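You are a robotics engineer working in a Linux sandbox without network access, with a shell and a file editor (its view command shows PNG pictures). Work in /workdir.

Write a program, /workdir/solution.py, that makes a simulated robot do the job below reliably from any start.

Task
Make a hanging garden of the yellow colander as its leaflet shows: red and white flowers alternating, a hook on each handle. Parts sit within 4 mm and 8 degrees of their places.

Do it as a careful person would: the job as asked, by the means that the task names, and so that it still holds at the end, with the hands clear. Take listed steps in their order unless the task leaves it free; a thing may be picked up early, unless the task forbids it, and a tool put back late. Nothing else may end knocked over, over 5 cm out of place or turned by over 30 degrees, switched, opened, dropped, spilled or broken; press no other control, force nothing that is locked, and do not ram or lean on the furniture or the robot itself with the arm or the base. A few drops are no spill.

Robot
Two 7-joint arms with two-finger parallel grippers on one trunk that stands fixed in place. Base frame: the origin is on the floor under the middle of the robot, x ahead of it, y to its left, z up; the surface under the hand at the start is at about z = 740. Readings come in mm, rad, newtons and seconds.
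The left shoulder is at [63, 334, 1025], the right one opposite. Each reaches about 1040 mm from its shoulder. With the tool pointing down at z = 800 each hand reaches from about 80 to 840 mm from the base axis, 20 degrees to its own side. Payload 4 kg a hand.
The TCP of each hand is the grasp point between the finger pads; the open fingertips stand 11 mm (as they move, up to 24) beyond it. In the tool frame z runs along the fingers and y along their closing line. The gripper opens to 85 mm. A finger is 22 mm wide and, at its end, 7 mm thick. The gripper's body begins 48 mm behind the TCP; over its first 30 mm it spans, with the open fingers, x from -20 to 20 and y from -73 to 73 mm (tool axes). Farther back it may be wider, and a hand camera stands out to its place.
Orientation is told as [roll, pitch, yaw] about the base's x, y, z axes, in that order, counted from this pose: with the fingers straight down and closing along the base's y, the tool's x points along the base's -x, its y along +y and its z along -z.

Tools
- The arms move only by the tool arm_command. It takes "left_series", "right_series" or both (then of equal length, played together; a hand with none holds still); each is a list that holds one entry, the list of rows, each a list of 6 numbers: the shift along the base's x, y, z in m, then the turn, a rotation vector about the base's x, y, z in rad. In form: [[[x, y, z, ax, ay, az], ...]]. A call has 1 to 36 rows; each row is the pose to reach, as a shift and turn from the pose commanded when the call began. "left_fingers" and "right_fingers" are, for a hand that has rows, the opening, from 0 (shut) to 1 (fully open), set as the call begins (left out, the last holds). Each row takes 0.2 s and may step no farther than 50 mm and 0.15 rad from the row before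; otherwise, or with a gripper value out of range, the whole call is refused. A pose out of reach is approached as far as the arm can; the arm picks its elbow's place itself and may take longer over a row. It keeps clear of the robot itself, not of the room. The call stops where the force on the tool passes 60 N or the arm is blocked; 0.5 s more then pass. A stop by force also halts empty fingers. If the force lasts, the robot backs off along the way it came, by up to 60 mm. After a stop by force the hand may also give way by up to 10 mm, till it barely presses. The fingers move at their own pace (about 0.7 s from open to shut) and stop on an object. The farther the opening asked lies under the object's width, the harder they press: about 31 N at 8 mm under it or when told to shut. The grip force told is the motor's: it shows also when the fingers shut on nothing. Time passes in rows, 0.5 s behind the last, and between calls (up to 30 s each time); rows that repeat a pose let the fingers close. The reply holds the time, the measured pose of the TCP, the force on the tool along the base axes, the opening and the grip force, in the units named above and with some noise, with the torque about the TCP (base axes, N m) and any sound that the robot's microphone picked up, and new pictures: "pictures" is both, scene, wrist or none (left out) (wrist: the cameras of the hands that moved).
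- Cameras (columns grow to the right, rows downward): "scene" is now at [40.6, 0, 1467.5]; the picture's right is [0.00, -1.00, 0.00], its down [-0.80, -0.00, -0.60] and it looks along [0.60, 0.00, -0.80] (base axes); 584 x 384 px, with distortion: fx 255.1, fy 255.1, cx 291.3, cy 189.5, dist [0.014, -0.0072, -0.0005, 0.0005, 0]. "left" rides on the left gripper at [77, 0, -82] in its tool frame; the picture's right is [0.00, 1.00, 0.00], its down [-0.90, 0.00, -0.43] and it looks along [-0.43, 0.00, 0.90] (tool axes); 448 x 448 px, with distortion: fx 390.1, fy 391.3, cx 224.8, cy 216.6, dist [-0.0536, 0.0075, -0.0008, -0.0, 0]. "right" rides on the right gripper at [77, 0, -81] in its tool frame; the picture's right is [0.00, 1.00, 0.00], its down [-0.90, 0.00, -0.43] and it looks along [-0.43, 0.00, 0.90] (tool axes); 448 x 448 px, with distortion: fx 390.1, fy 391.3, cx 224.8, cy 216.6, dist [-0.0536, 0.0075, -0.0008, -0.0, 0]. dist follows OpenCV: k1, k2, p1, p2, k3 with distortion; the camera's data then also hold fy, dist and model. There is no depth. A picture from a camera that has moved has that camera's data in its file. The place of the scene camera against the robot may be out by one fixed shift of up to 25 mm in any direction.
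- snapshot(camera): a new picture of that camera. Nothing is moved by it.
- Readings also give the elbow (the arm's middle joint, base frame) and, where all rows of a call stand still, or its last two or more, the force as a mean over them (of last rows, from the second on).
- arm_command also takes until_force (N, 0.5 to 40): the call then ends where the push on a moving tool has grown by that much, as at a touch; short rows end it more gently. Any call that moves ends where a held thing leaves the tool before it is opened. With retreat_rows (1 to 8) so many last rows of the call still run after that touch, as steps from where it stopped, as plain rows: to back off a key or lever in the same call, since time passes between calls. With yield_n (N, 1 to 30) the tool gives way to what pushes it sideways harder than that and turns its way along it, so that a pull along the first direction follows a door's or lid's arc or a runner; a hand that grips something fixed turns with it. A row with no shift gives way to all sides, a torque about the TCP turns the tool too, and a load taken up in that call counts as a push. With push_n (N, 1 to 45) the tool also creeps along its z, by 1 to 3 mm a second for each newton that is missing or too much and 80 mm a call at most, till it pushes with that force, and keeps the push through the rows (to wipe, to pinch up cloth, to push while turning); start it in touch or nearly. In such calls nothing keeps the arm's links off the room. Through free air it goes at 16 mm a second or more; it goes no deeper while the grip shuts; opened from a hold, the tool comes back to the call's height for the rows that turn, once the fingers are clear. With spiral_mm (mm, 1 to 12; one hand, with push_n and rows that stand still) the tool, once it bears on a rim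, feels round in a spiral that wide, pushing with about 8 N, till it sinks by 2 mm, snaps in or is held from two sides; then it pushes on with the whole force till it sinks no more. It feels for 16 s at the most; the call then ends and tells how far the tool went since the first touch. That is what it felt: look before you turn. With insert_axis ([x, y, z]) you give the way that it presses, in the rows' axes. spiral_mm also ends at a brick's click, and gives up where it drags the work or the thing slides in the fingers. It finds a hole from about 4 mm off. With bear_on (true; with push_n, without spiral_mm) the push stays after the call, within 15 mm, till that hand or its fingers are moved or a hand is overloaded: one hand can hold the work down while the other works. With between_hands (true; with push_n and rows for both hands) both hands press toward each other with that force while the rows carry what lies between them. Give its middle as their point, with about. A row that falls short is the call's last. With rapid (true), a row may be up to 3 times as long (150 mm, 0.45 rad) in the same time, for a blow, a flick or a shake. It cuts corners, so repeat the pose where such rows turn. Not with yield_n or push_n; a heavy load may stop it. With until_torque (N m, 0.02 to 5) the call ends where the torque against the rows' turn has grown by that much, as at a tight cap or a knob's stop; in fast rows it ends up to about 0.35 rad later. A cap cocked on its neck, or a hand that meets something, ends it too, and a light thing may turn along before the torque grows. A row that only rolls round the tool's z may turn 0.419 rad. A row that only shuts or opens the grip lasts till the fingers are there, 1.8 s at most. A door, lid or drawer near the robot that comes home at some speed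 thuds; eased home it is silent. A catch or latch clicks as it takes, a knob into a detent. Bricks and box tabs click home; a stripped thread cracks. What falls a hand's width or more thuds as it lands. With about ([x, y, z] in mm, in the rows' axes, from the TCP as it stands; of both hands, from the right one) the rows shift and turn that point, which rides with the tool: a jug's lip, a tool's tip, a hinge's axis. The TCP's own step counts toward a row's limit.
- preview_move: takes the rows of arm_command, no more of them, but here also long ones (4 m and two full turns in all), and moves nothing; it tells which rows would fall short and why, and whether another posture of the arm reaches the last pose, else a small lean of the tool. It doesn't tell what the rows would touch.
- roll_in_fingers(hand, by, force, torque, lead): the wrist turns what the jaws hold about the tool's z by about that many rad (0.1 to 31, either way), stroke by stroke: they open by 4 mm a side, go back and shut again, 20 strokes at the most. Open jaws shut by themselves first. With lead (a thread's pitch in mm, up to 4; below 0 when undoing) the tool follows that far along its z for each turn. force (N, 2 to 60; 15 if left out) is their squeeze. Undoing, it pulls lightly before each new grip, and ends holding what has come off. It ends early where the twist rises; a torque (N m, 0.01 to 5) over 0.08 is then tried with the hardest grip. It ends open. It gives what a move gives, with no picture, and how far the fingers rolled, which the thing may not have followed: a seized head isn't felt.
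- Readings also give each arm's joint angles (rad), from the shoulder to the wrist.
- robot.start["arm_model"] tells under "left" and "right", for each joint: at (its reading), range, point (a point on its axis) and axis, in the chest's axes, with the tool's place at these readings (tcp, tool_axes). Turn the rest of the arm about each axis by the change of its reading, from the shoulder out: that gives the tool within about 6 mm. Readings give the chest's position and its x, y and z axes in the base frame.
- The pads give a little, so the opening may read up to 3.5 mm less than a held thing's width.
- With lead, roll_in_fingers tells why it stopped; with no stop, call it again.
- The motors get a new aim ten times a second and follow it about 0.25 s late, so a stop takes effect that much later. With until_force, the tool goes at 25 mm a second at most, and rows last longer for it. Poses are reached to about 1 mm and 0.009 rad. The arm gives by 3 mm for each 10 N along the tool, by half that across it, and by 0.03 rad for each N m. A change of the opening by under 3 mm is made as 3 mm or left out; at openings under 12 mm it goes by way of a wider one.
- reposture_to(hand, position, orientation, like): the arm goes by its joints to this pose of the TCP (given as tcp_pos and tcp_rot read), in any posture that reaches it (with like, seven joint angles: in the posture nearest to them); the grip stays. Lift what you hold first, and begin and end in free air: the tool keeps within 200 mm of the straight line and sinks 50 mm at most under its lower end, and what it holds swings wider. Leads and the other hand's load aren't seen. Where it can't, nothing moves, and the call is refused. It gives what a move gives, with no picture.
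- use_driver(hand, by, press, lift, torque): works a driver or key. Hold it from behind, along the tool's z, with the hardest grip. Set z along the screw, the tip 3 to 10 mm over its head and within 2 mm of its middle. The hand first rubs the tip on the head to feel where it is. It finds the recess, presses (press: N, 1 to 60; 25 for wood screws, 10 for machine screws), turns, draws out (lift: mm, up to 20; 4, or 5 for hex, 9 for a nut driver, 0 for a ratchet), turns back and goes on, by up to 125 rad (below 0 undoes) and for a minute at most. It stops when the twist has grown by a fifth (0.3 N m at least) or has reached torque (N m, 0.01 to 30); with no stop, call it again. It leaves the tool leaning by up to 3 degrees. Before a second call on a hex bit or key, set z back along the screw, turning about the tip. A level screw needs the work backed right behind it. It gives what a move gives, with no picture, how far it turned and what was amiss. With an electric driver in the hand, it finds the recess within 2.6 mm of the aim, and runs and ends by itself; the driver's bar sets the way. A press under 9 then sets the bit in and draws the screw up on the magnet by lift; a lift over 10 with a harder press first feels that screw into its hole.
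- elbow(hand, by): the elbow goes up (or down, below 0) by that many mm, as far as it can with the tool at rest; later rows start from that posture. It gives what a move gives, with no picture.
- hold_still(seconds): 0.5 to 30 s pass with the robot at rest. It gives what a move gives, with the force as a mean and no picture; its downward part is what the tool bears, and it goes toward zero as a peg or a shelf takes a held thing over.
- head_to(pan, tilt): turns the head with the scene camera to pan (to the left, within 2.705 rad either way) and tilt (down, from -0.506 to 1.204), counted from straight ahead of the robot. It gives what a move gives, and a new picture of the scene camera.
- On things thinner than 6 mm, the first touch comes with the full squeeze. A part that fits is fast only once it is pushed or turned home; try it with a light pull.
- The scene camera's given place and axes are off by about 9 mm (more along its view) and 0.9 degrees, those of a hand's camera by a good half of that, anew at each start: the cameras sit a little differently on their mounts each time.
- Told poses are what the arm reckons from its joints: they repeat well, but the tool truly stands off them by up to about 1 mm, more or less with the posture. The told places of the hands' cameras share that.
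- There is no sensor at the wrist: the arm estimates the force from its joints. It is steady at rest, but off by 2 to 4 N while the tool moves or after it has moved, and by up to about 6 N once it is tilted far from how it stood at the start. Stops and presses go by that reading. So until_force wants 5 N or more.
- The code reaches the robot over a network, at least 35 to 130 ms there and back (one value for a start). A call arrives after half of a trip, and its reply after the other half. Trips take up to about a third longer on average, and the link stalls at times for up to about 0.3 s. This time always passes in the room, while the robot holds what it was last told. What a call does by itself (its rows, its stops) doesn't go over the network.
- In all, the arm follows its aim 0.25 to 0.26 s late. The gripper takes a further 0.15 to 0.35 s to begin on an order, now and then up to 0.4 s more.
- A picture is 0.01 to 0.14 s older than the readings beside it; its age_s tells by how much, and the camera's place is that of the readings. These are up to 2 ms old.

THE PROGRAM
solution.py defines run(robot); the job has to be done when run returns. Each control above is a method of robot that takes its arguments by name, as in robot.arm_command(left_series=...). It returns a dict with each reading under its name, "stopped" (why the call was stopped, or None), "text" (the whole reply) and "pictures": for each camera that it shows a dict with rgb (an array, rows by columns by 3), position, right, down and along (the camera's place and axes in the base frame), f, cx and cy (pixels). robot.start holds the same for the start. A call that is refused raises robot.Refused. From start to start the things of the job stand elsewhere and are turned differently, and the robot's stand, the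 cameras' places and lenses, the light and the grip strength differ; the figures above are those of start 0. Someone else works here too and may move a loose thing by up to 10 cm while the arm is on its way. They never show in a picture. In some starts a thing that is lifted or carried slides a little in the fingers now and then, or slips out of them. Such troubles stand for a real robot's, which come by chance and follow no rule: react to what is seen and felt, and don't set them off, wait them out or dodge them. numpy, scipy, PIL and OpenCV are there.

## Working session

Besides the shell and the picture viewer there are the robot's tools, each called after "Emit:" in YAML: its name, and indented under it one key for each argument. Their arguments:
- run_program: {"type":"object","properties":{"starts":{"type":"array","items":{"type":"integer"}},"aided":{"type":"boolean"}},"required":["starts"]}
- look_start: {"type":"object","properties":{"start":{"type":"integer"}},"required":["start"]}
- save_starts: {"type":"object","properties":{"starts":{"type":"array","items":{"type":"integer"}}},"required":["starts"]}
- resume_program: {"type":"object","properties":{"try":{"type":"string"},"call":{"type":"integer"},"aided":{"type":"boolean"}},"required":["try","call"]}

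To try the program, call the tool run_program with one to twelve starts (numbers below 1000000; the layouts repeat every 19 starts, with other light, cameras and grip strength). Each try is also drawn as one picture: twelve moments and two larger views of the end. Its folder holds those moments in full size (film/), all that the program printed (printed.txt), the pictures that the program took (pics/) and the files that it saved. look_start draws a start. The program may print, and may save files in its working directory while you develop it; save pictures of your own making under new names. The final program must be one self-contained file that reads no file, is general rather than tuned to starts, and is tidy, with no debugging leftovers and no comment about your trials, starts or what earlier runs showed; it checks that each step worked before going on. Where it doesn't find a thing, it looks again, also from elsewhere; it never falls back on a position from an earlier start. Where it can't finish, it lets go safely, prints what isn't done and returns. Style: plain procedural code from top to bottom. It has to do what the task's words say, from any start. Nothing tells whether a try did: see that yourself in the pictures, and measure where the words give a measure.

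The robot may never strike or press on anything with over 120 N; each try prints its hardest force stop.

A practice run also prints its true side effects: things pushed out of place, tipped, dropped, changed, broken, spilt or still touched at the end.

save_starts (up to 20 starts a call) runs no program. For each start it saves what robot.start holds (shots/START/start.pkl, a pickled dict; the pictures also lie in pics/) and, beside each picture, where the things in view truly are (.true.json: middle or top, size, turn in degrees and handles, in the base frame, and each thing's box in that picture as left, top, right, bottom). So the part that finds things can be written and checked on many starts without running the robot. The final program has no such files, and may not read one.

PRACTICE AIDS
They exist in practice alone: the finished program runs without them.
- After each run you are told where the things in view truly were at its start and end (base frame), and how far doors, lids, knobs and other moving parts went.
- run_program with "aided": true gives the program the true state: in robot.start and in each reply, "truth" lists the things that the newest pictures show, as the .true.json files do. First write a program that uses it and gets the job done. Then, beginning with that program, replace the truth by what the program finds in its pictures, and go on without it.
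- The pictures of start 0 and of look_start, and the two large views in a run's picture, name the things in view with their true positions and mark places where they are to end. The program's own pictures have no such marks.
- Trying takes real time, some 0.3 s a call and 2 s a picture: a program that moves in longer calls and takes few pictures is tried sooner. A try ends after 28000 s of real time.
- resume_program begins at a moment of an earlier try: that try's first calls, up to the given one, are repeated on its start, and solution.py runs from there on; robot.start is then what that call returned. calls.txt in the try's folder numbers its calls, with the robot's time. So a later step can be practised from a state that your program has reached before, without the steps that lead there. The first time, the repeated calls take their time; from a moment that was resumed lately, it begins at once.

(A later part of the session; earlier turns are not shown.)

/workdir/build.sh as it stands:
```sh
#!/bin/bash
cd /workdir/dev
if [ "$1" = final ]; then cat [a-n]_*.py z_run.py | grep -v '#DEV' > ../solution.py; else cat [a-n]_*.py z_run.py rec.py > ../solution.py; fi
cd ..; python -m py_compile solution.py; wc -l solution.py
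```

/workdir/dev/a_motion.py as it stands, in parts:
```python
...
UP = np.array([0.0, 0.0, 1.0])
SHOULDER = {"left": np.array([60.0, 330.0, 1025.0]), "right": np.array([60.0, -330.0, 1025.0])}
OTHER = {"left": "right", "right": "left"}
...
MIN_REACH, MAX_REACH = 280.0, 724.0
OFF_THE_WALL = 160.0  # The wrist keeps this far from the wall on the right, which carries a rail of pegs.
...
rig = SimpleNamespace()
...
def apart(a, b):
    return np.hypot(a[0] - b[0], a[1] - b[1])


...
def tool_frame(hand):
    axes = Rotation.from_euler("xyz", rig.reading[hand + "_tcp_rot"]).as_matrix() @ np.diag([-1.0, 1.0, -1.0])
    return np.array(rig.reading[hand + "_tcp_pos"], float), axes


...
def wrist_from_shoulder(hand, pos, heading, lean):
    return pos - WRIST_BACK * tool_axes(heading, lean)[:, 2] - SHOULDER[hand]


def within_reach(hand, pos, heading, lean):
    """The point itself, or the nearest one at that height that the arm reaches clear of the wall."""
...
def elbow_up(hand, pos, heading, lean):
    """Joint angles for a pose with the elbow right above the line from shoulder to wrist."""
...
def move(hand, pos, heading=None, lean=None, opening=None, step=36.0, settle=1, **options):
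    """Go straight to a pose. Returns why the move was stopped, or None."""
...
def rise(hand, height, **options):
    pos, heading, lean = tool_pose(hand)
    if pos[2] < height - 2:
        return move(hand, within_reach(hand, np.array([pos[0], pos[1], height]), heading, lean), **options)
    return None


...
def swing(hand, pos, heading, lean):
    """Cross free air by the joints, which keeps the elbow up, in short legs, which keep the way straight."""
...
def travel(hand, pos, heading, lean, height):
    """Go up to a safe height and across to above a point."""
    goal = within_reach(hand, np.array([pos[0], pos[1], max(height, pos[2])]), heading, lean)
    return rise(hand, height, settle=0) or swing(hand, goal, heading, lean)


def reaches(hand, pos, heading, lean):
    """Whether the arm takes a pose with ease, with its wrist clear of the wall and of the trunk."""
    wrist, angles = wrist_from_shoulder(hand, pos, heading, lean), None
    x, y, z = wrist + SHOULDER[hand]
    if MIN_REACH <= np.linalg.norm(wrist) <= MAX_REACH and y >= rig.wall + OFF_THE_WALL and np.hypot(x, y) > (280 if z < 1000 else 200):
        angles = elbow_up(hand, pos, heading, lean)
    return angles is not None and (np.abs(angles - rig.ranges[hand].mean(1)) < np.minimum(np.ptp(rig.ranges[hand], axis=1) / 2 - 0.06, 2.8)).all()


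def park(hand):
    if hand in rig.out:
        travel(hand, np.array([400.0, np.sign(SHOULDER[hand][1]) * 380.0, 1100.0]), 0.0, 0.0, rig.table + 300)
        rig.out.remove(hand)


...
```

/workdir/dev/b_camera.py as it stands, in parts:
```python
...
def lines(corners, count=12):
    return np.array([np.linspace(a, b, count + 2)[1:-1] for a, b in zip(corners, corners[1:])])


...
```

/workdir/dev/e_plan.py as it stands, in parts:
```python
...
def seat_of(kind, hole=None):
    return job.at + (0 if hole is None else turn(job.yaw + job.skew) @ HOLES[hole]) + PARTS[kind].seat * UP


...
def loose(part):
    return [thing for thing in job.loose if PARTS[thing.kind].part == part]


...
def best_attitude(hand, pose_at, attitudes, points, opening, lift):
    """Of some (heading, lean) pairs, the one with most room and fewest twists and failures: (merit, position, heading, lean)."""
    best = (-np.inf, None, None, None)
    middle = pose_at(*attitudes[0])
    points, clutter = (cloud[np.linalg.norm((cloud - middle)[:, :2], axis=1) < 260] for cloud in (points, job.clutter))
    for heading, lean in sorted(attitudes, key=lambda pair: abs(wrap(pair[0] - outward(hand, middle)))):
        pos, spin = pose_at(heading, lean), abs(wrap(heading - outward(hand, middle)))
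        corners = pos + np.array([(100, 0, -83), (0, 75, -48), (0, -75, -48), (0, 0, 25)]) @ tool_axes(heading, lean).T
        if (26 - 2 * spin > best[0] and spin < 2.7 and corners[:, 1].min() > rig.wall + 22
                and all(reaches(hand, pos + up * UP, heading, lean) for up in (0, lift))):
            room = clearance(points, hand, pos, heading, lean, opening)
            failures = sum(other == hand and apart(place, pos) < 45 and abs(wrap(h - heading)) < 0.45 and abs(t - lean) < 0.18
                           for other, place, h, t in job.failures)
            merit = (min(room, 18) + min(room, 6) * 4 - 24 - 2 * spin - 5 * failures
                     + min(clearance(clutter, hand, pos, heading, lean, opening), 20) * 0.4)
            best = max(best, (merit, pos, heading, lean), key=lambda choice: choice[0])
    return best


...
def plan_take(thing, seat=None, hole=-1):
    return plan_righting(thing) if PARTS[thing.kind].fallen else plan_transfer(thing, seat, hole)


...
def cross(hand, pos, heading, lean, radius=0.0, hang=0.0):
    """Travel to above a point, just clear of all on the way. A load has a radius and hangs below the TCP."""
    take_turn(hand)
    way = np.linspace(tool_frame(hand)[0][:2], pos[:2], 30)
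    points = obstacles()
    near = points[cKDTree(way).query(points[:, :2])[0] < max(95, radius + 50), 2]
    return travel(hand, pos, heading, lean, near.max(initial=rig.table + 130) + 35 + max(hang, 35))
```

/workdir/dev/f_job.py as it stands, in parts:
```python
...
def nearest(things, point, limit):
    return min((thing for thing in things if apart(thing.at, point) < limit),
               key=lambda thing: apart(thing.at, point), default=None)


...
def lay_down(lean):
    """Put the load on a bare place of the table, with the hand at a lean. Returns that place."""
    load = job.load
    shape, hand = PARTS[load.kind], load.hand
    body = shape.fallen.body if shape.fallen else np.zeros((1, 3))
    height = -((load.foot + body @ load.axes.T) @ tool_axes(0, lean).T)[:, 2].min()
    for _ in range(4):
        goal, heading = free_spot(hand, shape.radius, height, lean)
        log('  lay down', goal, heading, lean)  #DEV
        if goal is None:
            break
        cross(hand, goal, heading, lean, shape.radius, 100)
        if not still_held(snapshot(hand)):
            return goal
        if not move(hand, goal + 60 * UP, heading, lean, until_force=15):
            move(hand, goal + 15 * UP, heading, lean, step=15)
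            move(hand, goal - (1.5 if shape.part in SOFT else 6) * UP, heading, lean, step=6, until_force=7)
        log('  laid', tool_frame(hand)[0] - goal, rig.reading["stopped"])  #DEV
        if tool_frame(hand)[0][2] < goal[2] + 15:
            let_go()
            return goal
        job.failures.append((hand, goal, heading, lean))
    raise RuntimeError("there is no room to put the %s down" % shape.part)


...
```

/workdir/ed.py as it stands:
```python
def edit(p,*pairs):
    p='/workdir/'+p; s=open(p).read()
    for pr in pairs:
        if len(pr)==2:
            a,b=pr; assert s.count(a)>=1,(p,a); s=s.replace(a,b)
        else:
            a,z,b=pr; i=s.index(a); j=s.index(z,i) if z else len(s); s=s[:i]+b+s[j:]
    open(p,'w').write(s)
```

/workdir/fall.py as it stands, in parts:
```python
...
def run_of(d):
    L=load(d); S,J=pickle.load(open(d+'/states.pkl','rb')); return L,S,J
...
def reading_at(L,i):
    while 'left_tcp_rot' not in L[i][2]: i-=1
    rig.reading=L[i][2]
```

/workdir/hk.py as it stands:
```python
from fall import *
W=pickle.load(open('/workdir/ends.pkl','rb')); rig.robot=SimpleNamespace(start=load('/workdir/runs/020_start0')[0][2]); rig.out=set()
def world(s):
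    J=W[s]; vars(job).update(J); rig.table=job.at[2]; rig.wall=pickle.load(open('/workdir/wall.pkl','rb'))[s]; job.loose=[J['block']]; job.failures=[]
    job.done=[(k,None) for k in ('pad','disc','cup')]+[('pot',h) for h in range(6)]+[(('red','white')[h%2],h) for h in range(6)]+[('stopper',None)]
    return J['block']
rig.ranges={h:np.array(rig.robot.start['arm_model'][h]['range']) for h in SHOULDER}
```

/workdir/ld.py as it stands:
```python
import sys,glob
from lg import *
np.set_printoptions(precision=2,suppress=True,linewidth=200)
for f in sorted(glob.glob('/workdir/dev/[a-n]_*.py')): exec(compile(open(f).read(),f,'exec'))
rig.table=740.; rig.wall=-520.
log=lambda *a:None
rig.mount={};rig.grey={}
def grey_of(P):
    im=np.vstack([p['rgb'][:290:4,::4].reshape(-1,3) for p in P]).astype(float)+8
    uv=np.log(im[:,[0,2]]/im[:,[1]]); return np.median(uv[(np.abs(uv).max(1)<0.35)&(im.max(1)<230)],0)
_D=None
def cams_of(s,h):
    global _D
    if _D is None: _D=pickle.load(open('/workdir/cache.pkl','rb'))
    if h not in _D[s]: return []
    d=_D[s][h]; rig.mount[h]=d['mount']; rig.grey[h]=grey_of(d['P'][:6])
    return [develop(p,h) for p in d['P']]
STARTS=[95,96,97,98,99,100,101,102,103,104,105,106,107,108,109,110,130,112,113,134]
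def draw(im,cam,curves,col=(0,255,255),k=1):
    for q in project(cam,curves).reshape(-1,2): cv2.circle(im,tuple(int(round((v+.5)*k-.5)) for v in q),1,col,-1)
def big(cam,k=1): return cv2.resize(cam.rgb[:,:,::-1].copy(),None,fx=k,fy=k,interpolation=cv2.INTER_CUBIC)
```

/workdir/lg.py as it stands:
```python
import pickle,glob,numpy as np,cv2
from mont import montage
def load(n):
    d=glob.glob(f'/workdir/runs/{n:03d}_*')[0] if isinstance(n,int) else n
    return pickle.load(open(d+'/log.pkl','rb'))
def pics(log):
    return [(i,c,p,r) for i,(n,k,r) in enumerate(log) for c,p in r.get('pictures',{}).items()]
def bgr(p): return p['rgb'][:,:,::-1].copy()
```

```bash
cd /workdir; cat runs/0[23]*/log.txt | grep STOP | sed -E 's/^[0-9]+ //; s/[0-9.]+/N/g' | cut -c1-170 | sort | uniq -c | sort -rn | head -20; grep -n -B8 -A6 "LOST stopper" runs/033_start27/log.txt | cut -c1-190; cat fall.py; cat tk.py
```

```text
     70 STOP arm_command stopped in row N (right hand): the held thing left the tool; the commanded pose is now the measured one
     27 STOP arm_command stopped in row N (left hand): the held thing left the tool; the commanded pose is now the measured one
      3 STOP reposture_to stopped (right hand): the held thing left the tool; the commanded pose is now the measured one
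      3 STOP reposture_to stopped (right hand): the arm was blocked; the commanded pose is now the measured one
      3   STOPPED EARLY [N N N] None
      2 STOP reposture_to stopped (left hand): the held thing left the tool; the commanded pose is now the measured one
      2 STOP arm_command stopped in row N (right hand): the arm was blocked (upper arm on something outside); the commanded pose is now the measured one
      1 STOP reposture_to stopped (right hand): the arm was blocked (forearm on something outside); the commanded pose is now the measured one
      1 STOP arm_command stopped in row N (right hand): the arm was blocked (hand on the other arm); the commanded pose is now the measured one
      1 STOP arm_command stopped in row N (right hand): the arm was blocked (hand on something outside); the commanded pose is now the measured one
      1   STOPPED EARLY [N N N] stopped in row N (left hand): the force on the tool changed by as much as was asked; the commanded pose now lies on the row's line, as far along a
202-573   garden [-1.4 0.4] -0.19 0.29
203-573   seated [0.2 0.5 0.0] 0.00 0.71 0.08 T[1.6 0.6 0.7] yaw 135 tilt 0
204-573 stopper None [752.2 275.4] left [0.0 330.0] 0.30 0.30 25.84 51.29 914.60
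205-582   seen ([0.1 0.4 0.0], 0.75)
206-584   close [-0.2 -0.2 0.0] 0.57 T[-0.1 0.4 0.7] yaw 129 tilt 0
207-588   grip 15.70 13.60 [0.3 0.3 -0.1]
208-591 STOP reposture_to stopped (left hand): the held thing left the tool; the commanded pose is now the measured one
209-592   held 208 False T[-13.8 -9.8 -119.6] yaw 158 tilt 127
210:592   LOST stopper 2.60
211-596   garden [2.0 -1.5] -2.22 0.37
212-596   seated [1.7 -3.2 0.0] 0.00 0.26 0.90 T[81.7 56.7 -46.3] yaw 158 tilt 127
213-600   garden [1.1 -0.5] -0.99 0.38
214-600   seated [2.7 -1.3 0.0] -0.00 0.27 0.75 T[81.2 56.9 -46.3] yaw 158 tilt 127
215-604   garden [0.4 -0.1] -0.14 0.37
216-604   seated [-2.3 -2.1 0.0] 0.00 0.27 0.78 T[81.1 56.9 -46.3] yaw 158 tilt 127
from ld import *
import re,pickle,os
def cam_at(L,S,i):
    r=L[i][2]; h,p=list(r['pictures'].items())[0]
    st=S[i][1]; rig.mount=st['mount']; rig.grey=st['grey']; rig.table=st['table']
    return develop(p,h)
def run_of(d):
    L=load(d); S,J=pickle.load(open(d+'/states.pkl','rb')); return L,S,J
def fallen(ds):
    out=[]
    for d in ds:
        L,S,J=run_of(d)
        for l in open(d+'/log.txt'):
            m=re.match(r'(\d+) pic (\S+) \((.*?)\) (\S+) (\S+)',l)
            if m: out.append(SimpleNamespace(d=d[-2:],i=int(m[1]),kind=m[2],c=np.array(m[3].split(','),float),yaw=float(m[4]),tilt=int(m[5]),cam=cam_at(L,S,int(m[1])),truth=L[int(m[1])][2]['truth'],table=rig.table))
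    return out
def crop(cam,c,half=65,size=300):
    q=project(cam,c); h=int(390*half/np.linalg.norm(c-cam.at))
    return cv2.resize(cv2.getRectSubPix(big(cam),(2*h,2*h),tuple(map(float,q))),(size,size),interpolation=cv2.INTER_CUBIC)
def reading_at(L,i):
    while 'left_tcp_rot' not in L[i][2]: i-=1
    rig.reading=L[i][2]
import time,hk
from hk import *
import ld
for s in (map(int,sys.argv[1:]) if sys.argv[1:] else range(19)):
    b=job.block=world(s); y=b.yaw%np.pi; t=time.time()
    hooks=[SimpleNamespace(at=b.at+al*level(y)+45*UP,axes=turn(y),floor=rig.table+27) for al in (32.5,-32.5)]
    def show():
        a,l=plan_showing(); return 'show y%+d f%.1f g%d'%((a[0]+tool_axes(*a[1:])@job.load.foot-job.at)[1],l[1],apart(l[0]+380*level(l[1]),job.at))
    for side in (0,1):
      try:
        h,hand,g=plan_hook(hooks,side); hooks=[x for x in hooks if x is not h]
        o=[(hand,g.width,float(round(g.lean,1)))]
        job.load=SimpleNamespace(hand=hand,**vars(g)); o.append(show())
        while hanging_merits(job.load.hand,[job.load],side)[0]<3 and len(o)<6:
            g,_=plan_meeting(side); job.load=SimpleNamespace(hand=OTHER[job.load.hand],**vars(g)); o.append((job.load.hand,float(round(g.lean,1)))); o.append(show())
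        print(s,side,o,hanging_merits(job.load.hand,[job.load],side).round(),round(time.time()-t,1))
      except RuntimeError as e: print(s,side,o,e)
```

```bash
cd /workdir; ls shots | tr '\n' ' '; ls shots/1/pics; python - <<E
import cv2,numpy as np,glob
ims=[]
for s in range(19):
    f=glob.glob(f'shots/{s}/pics/*scene.png')
    im=cv2.imread(f[0]) if f else np.zeros((384,584,3),np.uint8)
    im=cv2.resize(im,(350,230)); cv2.putText(im,str(s),(5,20),0,0.7,(0,0,255),2); ims.append(im)
ims.append(np.zeros_like(ims[0]))
cv2.imwrite('v/a.png',np.vstack([np.hstack(ims[i:i+4]) for i in range(0,20,4)]))
E
```

```text
0 1 10 11 12 13 14 15 16 17 18 19 2 20 3 35 38 4 5 54 6 7 8 9 000_left.json
000_left.png
000_left.true.json
000_right.json
000_right.png
000_right.true.json
000_scene.json
000_scene.png
000_scene.true.json
```

View /workdir/v/a.png

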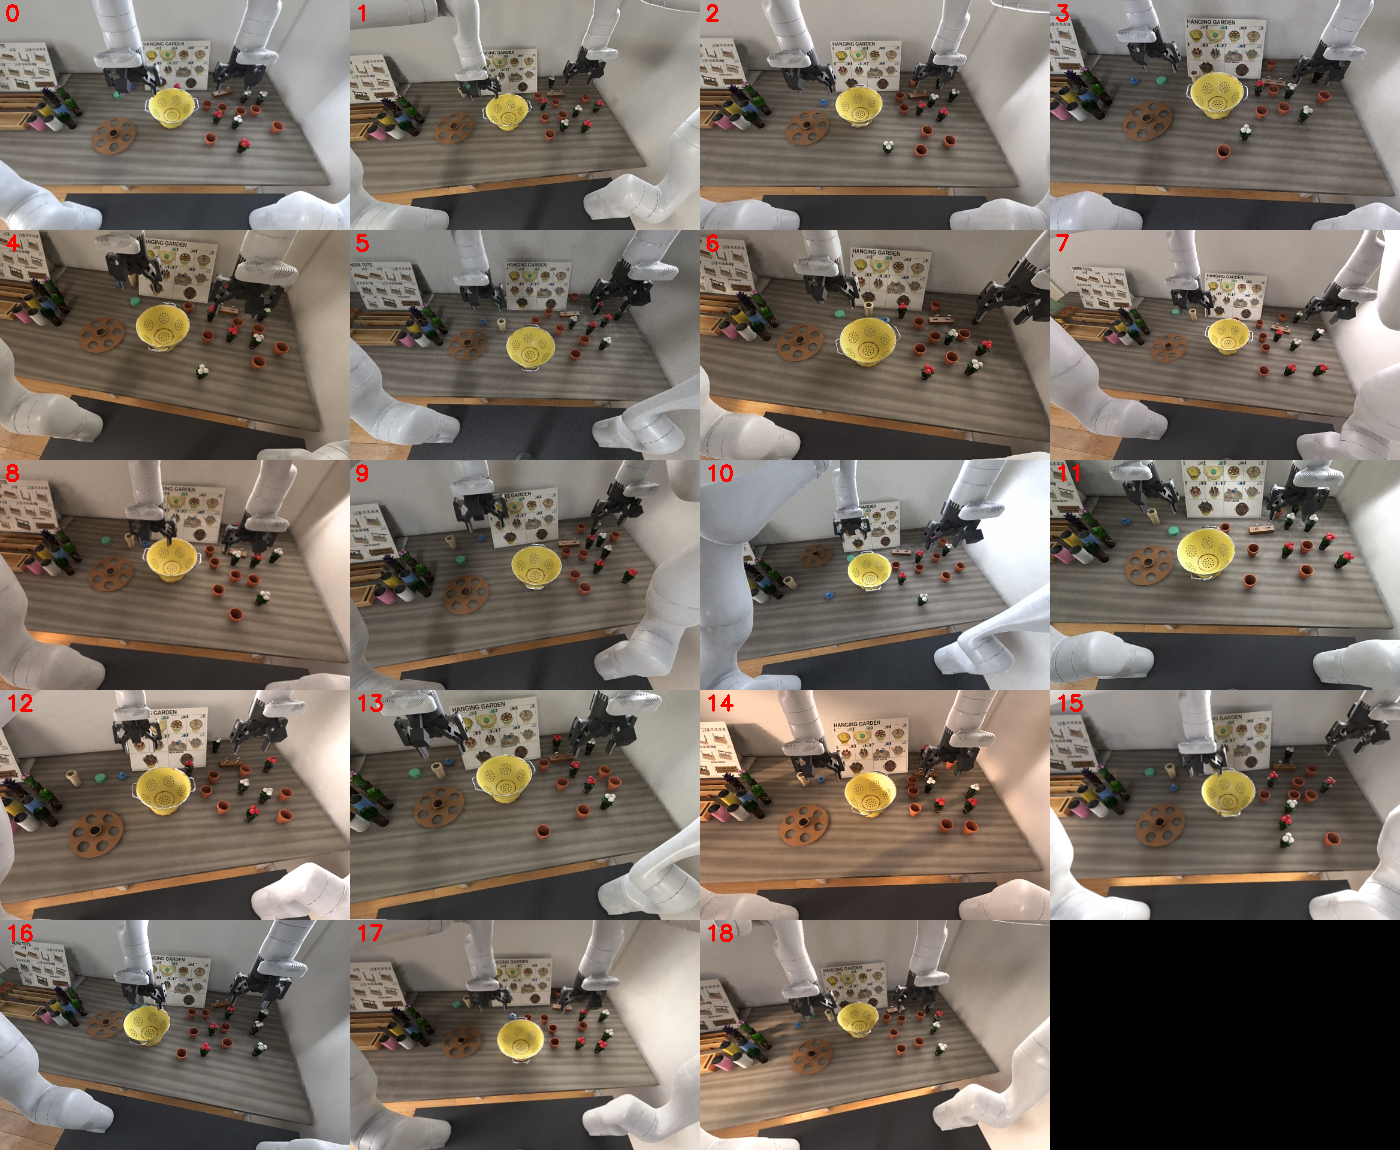

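```bash
cd /workdir; ls runs | tr '\n' ' '; cat ld.py; cat > falls.py <<'E'
import sys,glob,re
from fall import *
N={'pad':'drain pad','disc':'cork','cup':'watering cup','pot':'little clay pot','stopper':'stopper','red':'red fl','white':'white fl','hook':'steel hook'}
for d in sorted(sum([glob.glob('runs/%03d_*'%int(n)) for n in sys.argv[1:]],[])):
    try: lines=open(d+'/log.txt').read().split('\n')
    except: continue
    ev=[(k,l) for k,l in enumerate(lines) if 'LOST' in l]
    if not ev: continue
    try: L,S,J=run_of(d)
    except Exception as e: print(d,'nostate'); continue
    for k,l in ev:
        i=int(l.split()[0]); kind=re.search(r'LOST (.*?)( [\d.]+)?$',l)[1]
        stop=[int(x.split()[0]) for x in lines[max(0,k-4):k] if 'held thing left' in x]
        grip=[int(x.split()[0]) for x in lines[:k] if ' grip ' in x][-1]
        h='left' if 'left_series' in L[grip][1] else 'right'
        p0=np.array(L[grip][2][h+'_tcp_pos']); j=stop[-1] if stop else i
        reading_at(L,j); p1=np.array(rig.reading[h+'_tcp_pos'])
        st=S[max(x for x in S if x<=i)][0]
        nxt=[x for x in lines[k:] if re.match(r'\d+ (lying |upturned )?'+kind.split()[-1]+' ',x)]
        print(d[5:],kind,L[j][0][:4],'up %.0f side %.0f'%(p1[2]-p0[2],apart(p0,p1)),'pick r%.0f lost r%.0f'%(apart(p0,st['at']),apart(p1,st['at'])),p0[:2].round(),'->',nxt[0][:42] if nxt else None)
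E
python falls.py 24 25 26 27 28 29 30 33
```

```text
002_start1 003_start0 004_start3 005_start0 006_start0 007_start0 008_start0 010_start16 010_start21 011_start100 011_start101 011_start102 011_start103 011_start104 011_start95 011_start96 011_start97 011_start98 011_start99 012_start111 012_start115 013_start105 013_start106 013_start107 013_start108 013_start109 013_start110 013_start112 013_start113 013_start130 013_start134 014_start0 014_start2 015_start1 015_start10 015_start11 015_start12 015_start13 015_start3 015_start4 015_start5 015_start6 015_start7 015_start8 015_start9 016_start6 016_start7 017_start4 017_start6 017_start7 018_start14 018_start17 018_start6 018_start8 019_start16 020_start0 020_start1 020_start13 020_start15 020_start16 020_start17 020_start18 020_start8 021_start16 022_start16 023_start16 024_start0 025_start16 026_start16 026_start4 027_start16 028_start2 028_start3 028_start4 028_start5 028_start6 028_start7 029_start0 030_start10 030_start11 030_start12 030_start2 030_start3 030_start4 030_start5 030_start9 031_start11 032_start11 033_start19 033_start20 033_start27 033_start32 033_start33 033_start34 033_start35 033_start36 033_start37 import sys,glob
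from lg import *
np.set_printoptions(precision=2,suppress=True,linewidth=200)
for f in sorted(glob.glob('/workdir/dev/[a-n]_*.py')): exec(compile(open(f).read(),f,'exec'))
rig.table=740.; rig.wall=-520.
log=lambda *a:None
rig.mount={};rig.grey={}
def grey_of(P):
    im=np.vstack([p['rgb'][:290:4,::4].reshape(-1,3) for p in P]).astype(float)+8
    uv=np.log(im[:,[0,2]]/im[:,[1]]); return np.median(uv[(np.abs(uv).max(1)<0.35)&(im.max(1)<230)],0)
_D=None
def cams_of(s,h):
    global _D
    if _D is None: _D=pickle.load(open('/workdir/cache.pkl','rb'))
    if h not in _D[s]: return []
    d=_D[s][h]; rig.mount[h]=d['mount']; rig.grey[h]=grey_of(d['P'][:6])
    return [develop(p,h) for p in d['P']]
STARTS=[95,96,97,98,99,100,101,102,103,104,105,106,107,108,109,110,130,112,113,134]
def draw(im,cam,curves,col=(0,255,255),k=1):
    for q in project(cam,curves).reshape(-1,2): cv2.circle(im,tuple(int(round((v+.5)*k-.5)) for v in q),1,col,-1)
def big(cam,k=1): return cv2.resize(cam.rgb[:,:,::-1].copy(),None,fx=k,fy=k,interpolation=cv2.INTER_CUBIC)
028_start4 disc arm_ up 50 side 0 pick r326 lost r326 [477. 462.] -> 131 disc None [478.5 465.2] left [20.0 5.0
028_start5 pot arm_ up 58 side 1 pick r246 lost r245 [ 416. -264.] -> 233 lying pot 2 [454.9 -230.6] right [48.0
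030_start10 cup arm_ up 50 side 1 pick r464 lost r464 [556. 401.] -> 173 lying cup None [480.7 429.4] left [167
030_start10 pot arm_ up 49 side 0 pick r463 lost r463 [ 615. -516.] -> 276 pot 0 [617.3 -517.2] right [340.0 30.0
030_start11 white repo up 202 side 183 pick r589 lost r411 [ 834. -352.] -> 365 white 3 [722.9 -294.0] right [0.0 340.
030_start4 pad repo up 172 side 0 pick r322 lost r322 [732. 362.] -> 120 pad None [741.9 348.7] left [0.0 310.0
030_start4 cup arm_ up 51 side 1 pick r482 lost r481 [885. 429.] -> 214 cup None [894.1 423.7] left [330.0 310
033_start27 pot arm_ up 50 side 1 pick r237 lost r237 [ 700. -105.] -> 190 pot 5 [612.5 -130.6] left [290.0 240.0
033_start27 stopper repo up 228 side 151 pick r262 lost r114 [748. 276.] -> None
033_start33 pad arm_ up 50 side 0 pick r507 lost r507 [910. 375.] -> 120 pad None [921.0 377.0] left [0.0 300.0
033_start35 cup arm_ up 50 side 1 pick r206 lost r206 [712. 259.] -> 163 cup None [716.8 259.2] left [350.0 320
033_start35 pot arm_ up 169 side 1 pick r287 lost r288 [694.  36.] -> 295 pot 2 [512.0 -178.0] right [20.0 110.0
033_start36 pad arm_ up 50 side 0 pick r587 lost r586 [821. 416.] -> 124 pad None [821.9 412.6] left [320.0 290
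033_start36 pot arm_ up 176 side 10 pick r539 lost r530 [ 879. -339.] -> 339 pot 1 [641.8 -85.2] right [100.0 80.0]
```

```bash
cd /workdir; cp -r dev dev_bak_033; python tk.py > /tmp/tk_old.txt 2>&1; python - <<'E'
from ed import edit
edit('dev/a_motion.py',
('''    return rise(hand, height, settle=0) or swing(hand, goal, heading, lean)
''','''    stopped = rise(hand, height, settle=0)
    return stopped if stopped and tool_frame(hand)[0][2] < height - 30 else swing(hand, goal, heading, lean)


def parking(hand):
    return within_reach(hand, np.array([300.0, np.sign(SHOULDER[hand][1]) * 580.0, 1100.0]), 0.0, 0.0)
'''),
('def reaches(','def park(hand)','''def reaches(hand, pos, heading, lean):
    """Whether the arm takes a pose with ease, clear of the wall, the trunk and the other hand's parking place."""
    wrist = wrist_from_shoulder(hand, pos, heading, lean)
    x, y, z = wrist + SHOULDER[hand]
    if not (MIN_REACH - 1 < np.linalg.norm(wrist) < MAX_REACH + 1 and y > rig.wall + OFF_THE_WALL - 1
            and np.hypot(x, y) > (280 if z < 1000 else 200)
            and min(apart(point, parking(OTHER[hand])) for point in (pos, (x, y))) > 200):
        return False
    low, high = rig.ranges[hand].T
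    return (np.abs(elbow_up(hand, pos, heading, lean) - (low + high) / 2) < np.minimum((high - low) / 2 - 0.06, 2.8)).all()


'''),
('np.array([400.0, np.sign(SHOULDER[hand][1]) * 380.0, 1100.0]), 0.0, 0.0, rig.table + 300','parking(hand), 0.0, 0.0, rig.table + 300'))
edit('dev/e_plan.py',
('''                and all(reaches(hand, pos + up * UP, heading, lean) for up in (0, lift))):
''','''                and all(reaches(hand, place, heading, lean) for place in
                        (pos, pos + lift * UP, within_reach(hand, pos + 2.7 * lift * UP, heading, lean)))):
'''))
edit('dev/f_job.py',
('''        cross(hand, goal, heading, lean, shape.radius, 100)
''','''        stopped = cross(hand, goal, heading, lean, shape.radius, 100)
'''),
('''        if not move(hand, goal + 60 * UP, heading, lean, until_force=15):
''','''        if not (stopped or move(hand, goal + 60 * UP, heading, lean, until_force=15)):
'''))
E
sed -n '/^def travel/,/^def take_turn/p' dev/a_motion.py; python tk.py > /tmp/tk_new.txt 2>&1; diff <(sed -E 's/ [0-9.]+$//' /tmp/tk_old.txt) <(sed -E 's/ [0-9.]+$//' /tmp/tk_new.txt) | cut -c1-220; cat hk.py
```

```text
def travel(hand, pos, heading, lean, height):
    """Go up to a safe height and across to above a point."""
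    goal = within_reach(hand, np.array([pos[0], pos[1], max(height, pos[2])]), heading, lean)
    stopped = rise(hand, height, settle=0)
    return stopped if stopped and tool_frame(hand)[0][2] < height - 30 else swing(hand, goal, heading, lean)


def parking(hand):
    return within_reach(hand, np.array([300.0, np.sign(SHOULDER[hand][1]) * 580.0, 1100.0]), 0.0, 0.0)


def reaches(hand, pos, heading, lean):
    """Whether the arm takes a pose with ease, clear of the wall, the trunk and the other hand's parking place."""
    wrist = wrist_from_shoulder(hand, pos, heading, lean)
    x, y, z = wrist + SHOULDER[hand]
    if not (MIN_REACH - 1 < np.linalg.norm(wrist) < MAX_REACH + 1 and y > rig.wall + OFF_THE_WALL - 1
            and np.hypot(x, y) > (280 if z < 1000 else 200)
            and min(apart(point, parking(OTHER[hand])) for point in (pos, (x, y))) > 200):
        return False
    low, high = rig.ranges[hand].T
    return (np.abs(elbow_up(hand, pos, heading, lean) - (low + high) / 2) < np.minimum((high - low) / 2 - 0.06, 2.8)).all()


def park(hand):
    if hand in rig.out:
        travel(hand, parking(hand), 0.0, 0.0, rig.table + 300)
        rig.out.remove(hand)


def take_turn(hand):
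from fall import *
W=pickle.load(open('/workdir/ends.pkl','rb')); rig.robot=SimpleNamespace(start=load('/workdir/runs/020_start0')[0][2]); rig.out=set()
def world(s):
    J=W[s]; vars(job).update(J); rig.table=job.at[2]; rig.wall=pickle.load(open('/workdir/wall.pkl','rb'))[s]; job.loose=[J['block']]; job.failures=[]
    job.done=[(k,None) for k in ('pad','disc','cup')]+[('pot',h) for h in range(6)]+[(('red','white')[h%2],h) for h in range(6)]+[('stopper',None)]
    return J['block']
rig.ranges={h:np.array(rig.robot.start['arm_model'][h]['range']) for h in SHOULDER}
```

```bash
cd /workdir; cat > tplan.py <<'E'
import sys,glob,re
from fall import *
if sys.argv[1]=='old':
    for f in sorted(glob.glob('/workdir/dev_bak_033/[a-n]_*.py')): exec(compile(open(f).read(),f,'exec'))
out={}
for d in sorted(glob.glob('runs/030_*')+glob.glob('runs/033_*')):
    L,S,J=run_of(d)
    for l in open(d+'/log.txt'):
        m=re.match(r'(\d+) (pad|disc|cup|pot|red|white|stopper) (None|\d) \[(\S+) (\S+)\]',l)
        if not m: continue
        i=min(x for x in S if x>int(m[1])); j,r=S[i]; vars(job).update(J); vars(job).update(j); vars(rig).update(r)
        th=nearest(loose(m[2]),(float(m[4]),float(m[5])),5); hole=None if m[3]=='None' else int(m[3])
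        if th is None: continue
        p=plan_take(th,seat_of(m[2],hole),hole)
        out[d,i]=p and (m[2],p.hand,round(p.lean,2),round(p.take_merit),round(p.merit))
pickle.dump(out,open('/tmp/plan_%s.pkl'%sys.argv[1],'wb'))
E
(timeout 550 python tplan.py old & timeout 550 python tplan.py new; wait); python - <<E
import pickle
a,b=[pickle.load(open('/tmp/plan_%s.pkl'%x,'rb')) for x in('old','new')]
print(len(a))
for k in a:
    if a[k]!=b[k]: print(k,a[k],b[k])
E
```

```text
1
```

```bash
cd /workdir; sed -i 's/th=nearest(loose(m\[2\]),(float(m\[4\]),float(m\[5\])),5)/th=nearest(loose(m[2]),(float(m[4]),float(m[5])),12)/; s/i=min(x for x in S if x>int(m\[1\]))/i=max(x for x in S if x<=int(m[1]))/' tplan.py; (timeout 550 python tplan.py old & timeout 550 python tplan.py new; wait); python - <<E
import pickle
a,b=[pickle.load(open('/tmp/plan_%s.pkl'%x,'rb')) for x in('old','new')]
print(len(a))
for k in a:
    if a[k]!=b[k]: print(k,a[k],b[k])
E
```

```text
271
('runs/030_start10', 284) ('pot', 'right', 0.0, 26, 50) ('pot', 'right', 0.3, 26, 46)
('runs/030_start10', 511) ('white', 'right', 0.45, 26, 46) ('white', 'right', 0.45, 26, 44)
('runs/030_start10', 593) ('white', 'right', 0.3, 23, 47) ('white', 'right', 0.3, 23, 48)
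('runs/030_start11', 246) ('pot', 'right', 0.3, 26, 45) ('pot', 'right', 0.3, 26, 44)
('runs/030_start11', 422) ('red', 'right', 0.3, 26, 48) ('red', 'right', 0.3, 26, 47)
('runs/030_start3', 214) ('pot', 'right', 0.15, 26, 43) ('pot', 'right', 0.3, 26, 42)
('runs/030_start3', 379) ('red', 'right', 0.3, 26, 48) ('red', 'right', 0.3, 26, 47)
('runs/030_start4', 294) ('pot', 'right', 0.45, 25, 45) ('pot', 'right', 0.15, 26, 44)
('runs/033_start19', 229) ('pot', 'right', 0.3, 25, 44) ('pot', 'right', 0.3, 25, 43)
('runs/033_start20', 161) ('cup', 'left', 0.3, 24, 50) ('cup', 'left', 0.3, 25, 50)
('runs/033_start20', 283) ('pot', 'right', 0.3, 25, 44) ('pot', 'right', 0.3, 25, 41)
('runs/033_start27', 190) ('pot', 'left', 0.45, 23, 44) ('pot', 'left', 0.15, 19, 40)
('runs/033_start27', 296) ('pot', 'right', 0.0, 26, 45) ('pot', 'right', 0.15, 24, 44)
('runs/033_start27', 455) ('red', 'right', 0.45, 26, 47) ('red', 'right', 0.45, 26, 45)
('runs/033_start32', 238) ('pot', 'right', 0.3, 26, 45) ('pot', 'right', 0.3, 26, 44)
('runs/033_start32', 368) ('white', 'right', 0.3, 26, 48) ('white', 'right', 0.3, 26, 46)
('runs/033_start33', 306) ('pot', 'right', 0.3, 25, 45) ('pot', 'right', 0.15, 26, 42)
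('runs/033_start34', 385) ('white', 'right', 0.3, 26, 47) ('white', 'right', 0.3, 26, 46)
('runs/033_start35', 295) ('pot', 'right', 0.6, 26, 37) ('pot', 'right', 0.45, 26, 38)
('runs/033_start37', 295) ('pot', 'right', 0.3, 25, 44) ('pot', 'right', 0.3, 25, 43)
```

```bash
cd /workdir; ./build.sh; ls runs/033_start19; ls runs/033_start19/film | head -20; ls *.py | tr '\n' ' '; df -h /workdir | tail -1; du -sh runs
```

```text
1688 solution.py
calls.txt
film
film.png
log.pkl
log.txt
pics
printed.txt
solution.py
states.pkl
00_0s.png
01_43s.png
02_87s.png
03_137s.png
04_196s.png
05_284s.png
06_352s.png
07_488s.png
08_674s.png
09_830s.png
10_970s.png
11_1126s.png
ba1.py ba2.py ed.py fall.py falls.py geo.py hk.py ld.py lg.py me.py me2.py me3.py mkres.py mkres2.py mont.py mv.py rs.py solution.py sv.py t1.py t2.py t3.py t4.py t5.py t6.py t7.py t8.py t9.py tcal.py tcal2.py tcal3.py tf.py tf2.py tfh.py th.py tk.py tplan.py tr.py ts.py tse.py tsl.py tsl2.py tw.py /dev/vda        252G  9.3G   72G  12% /
6.8G	runs
```

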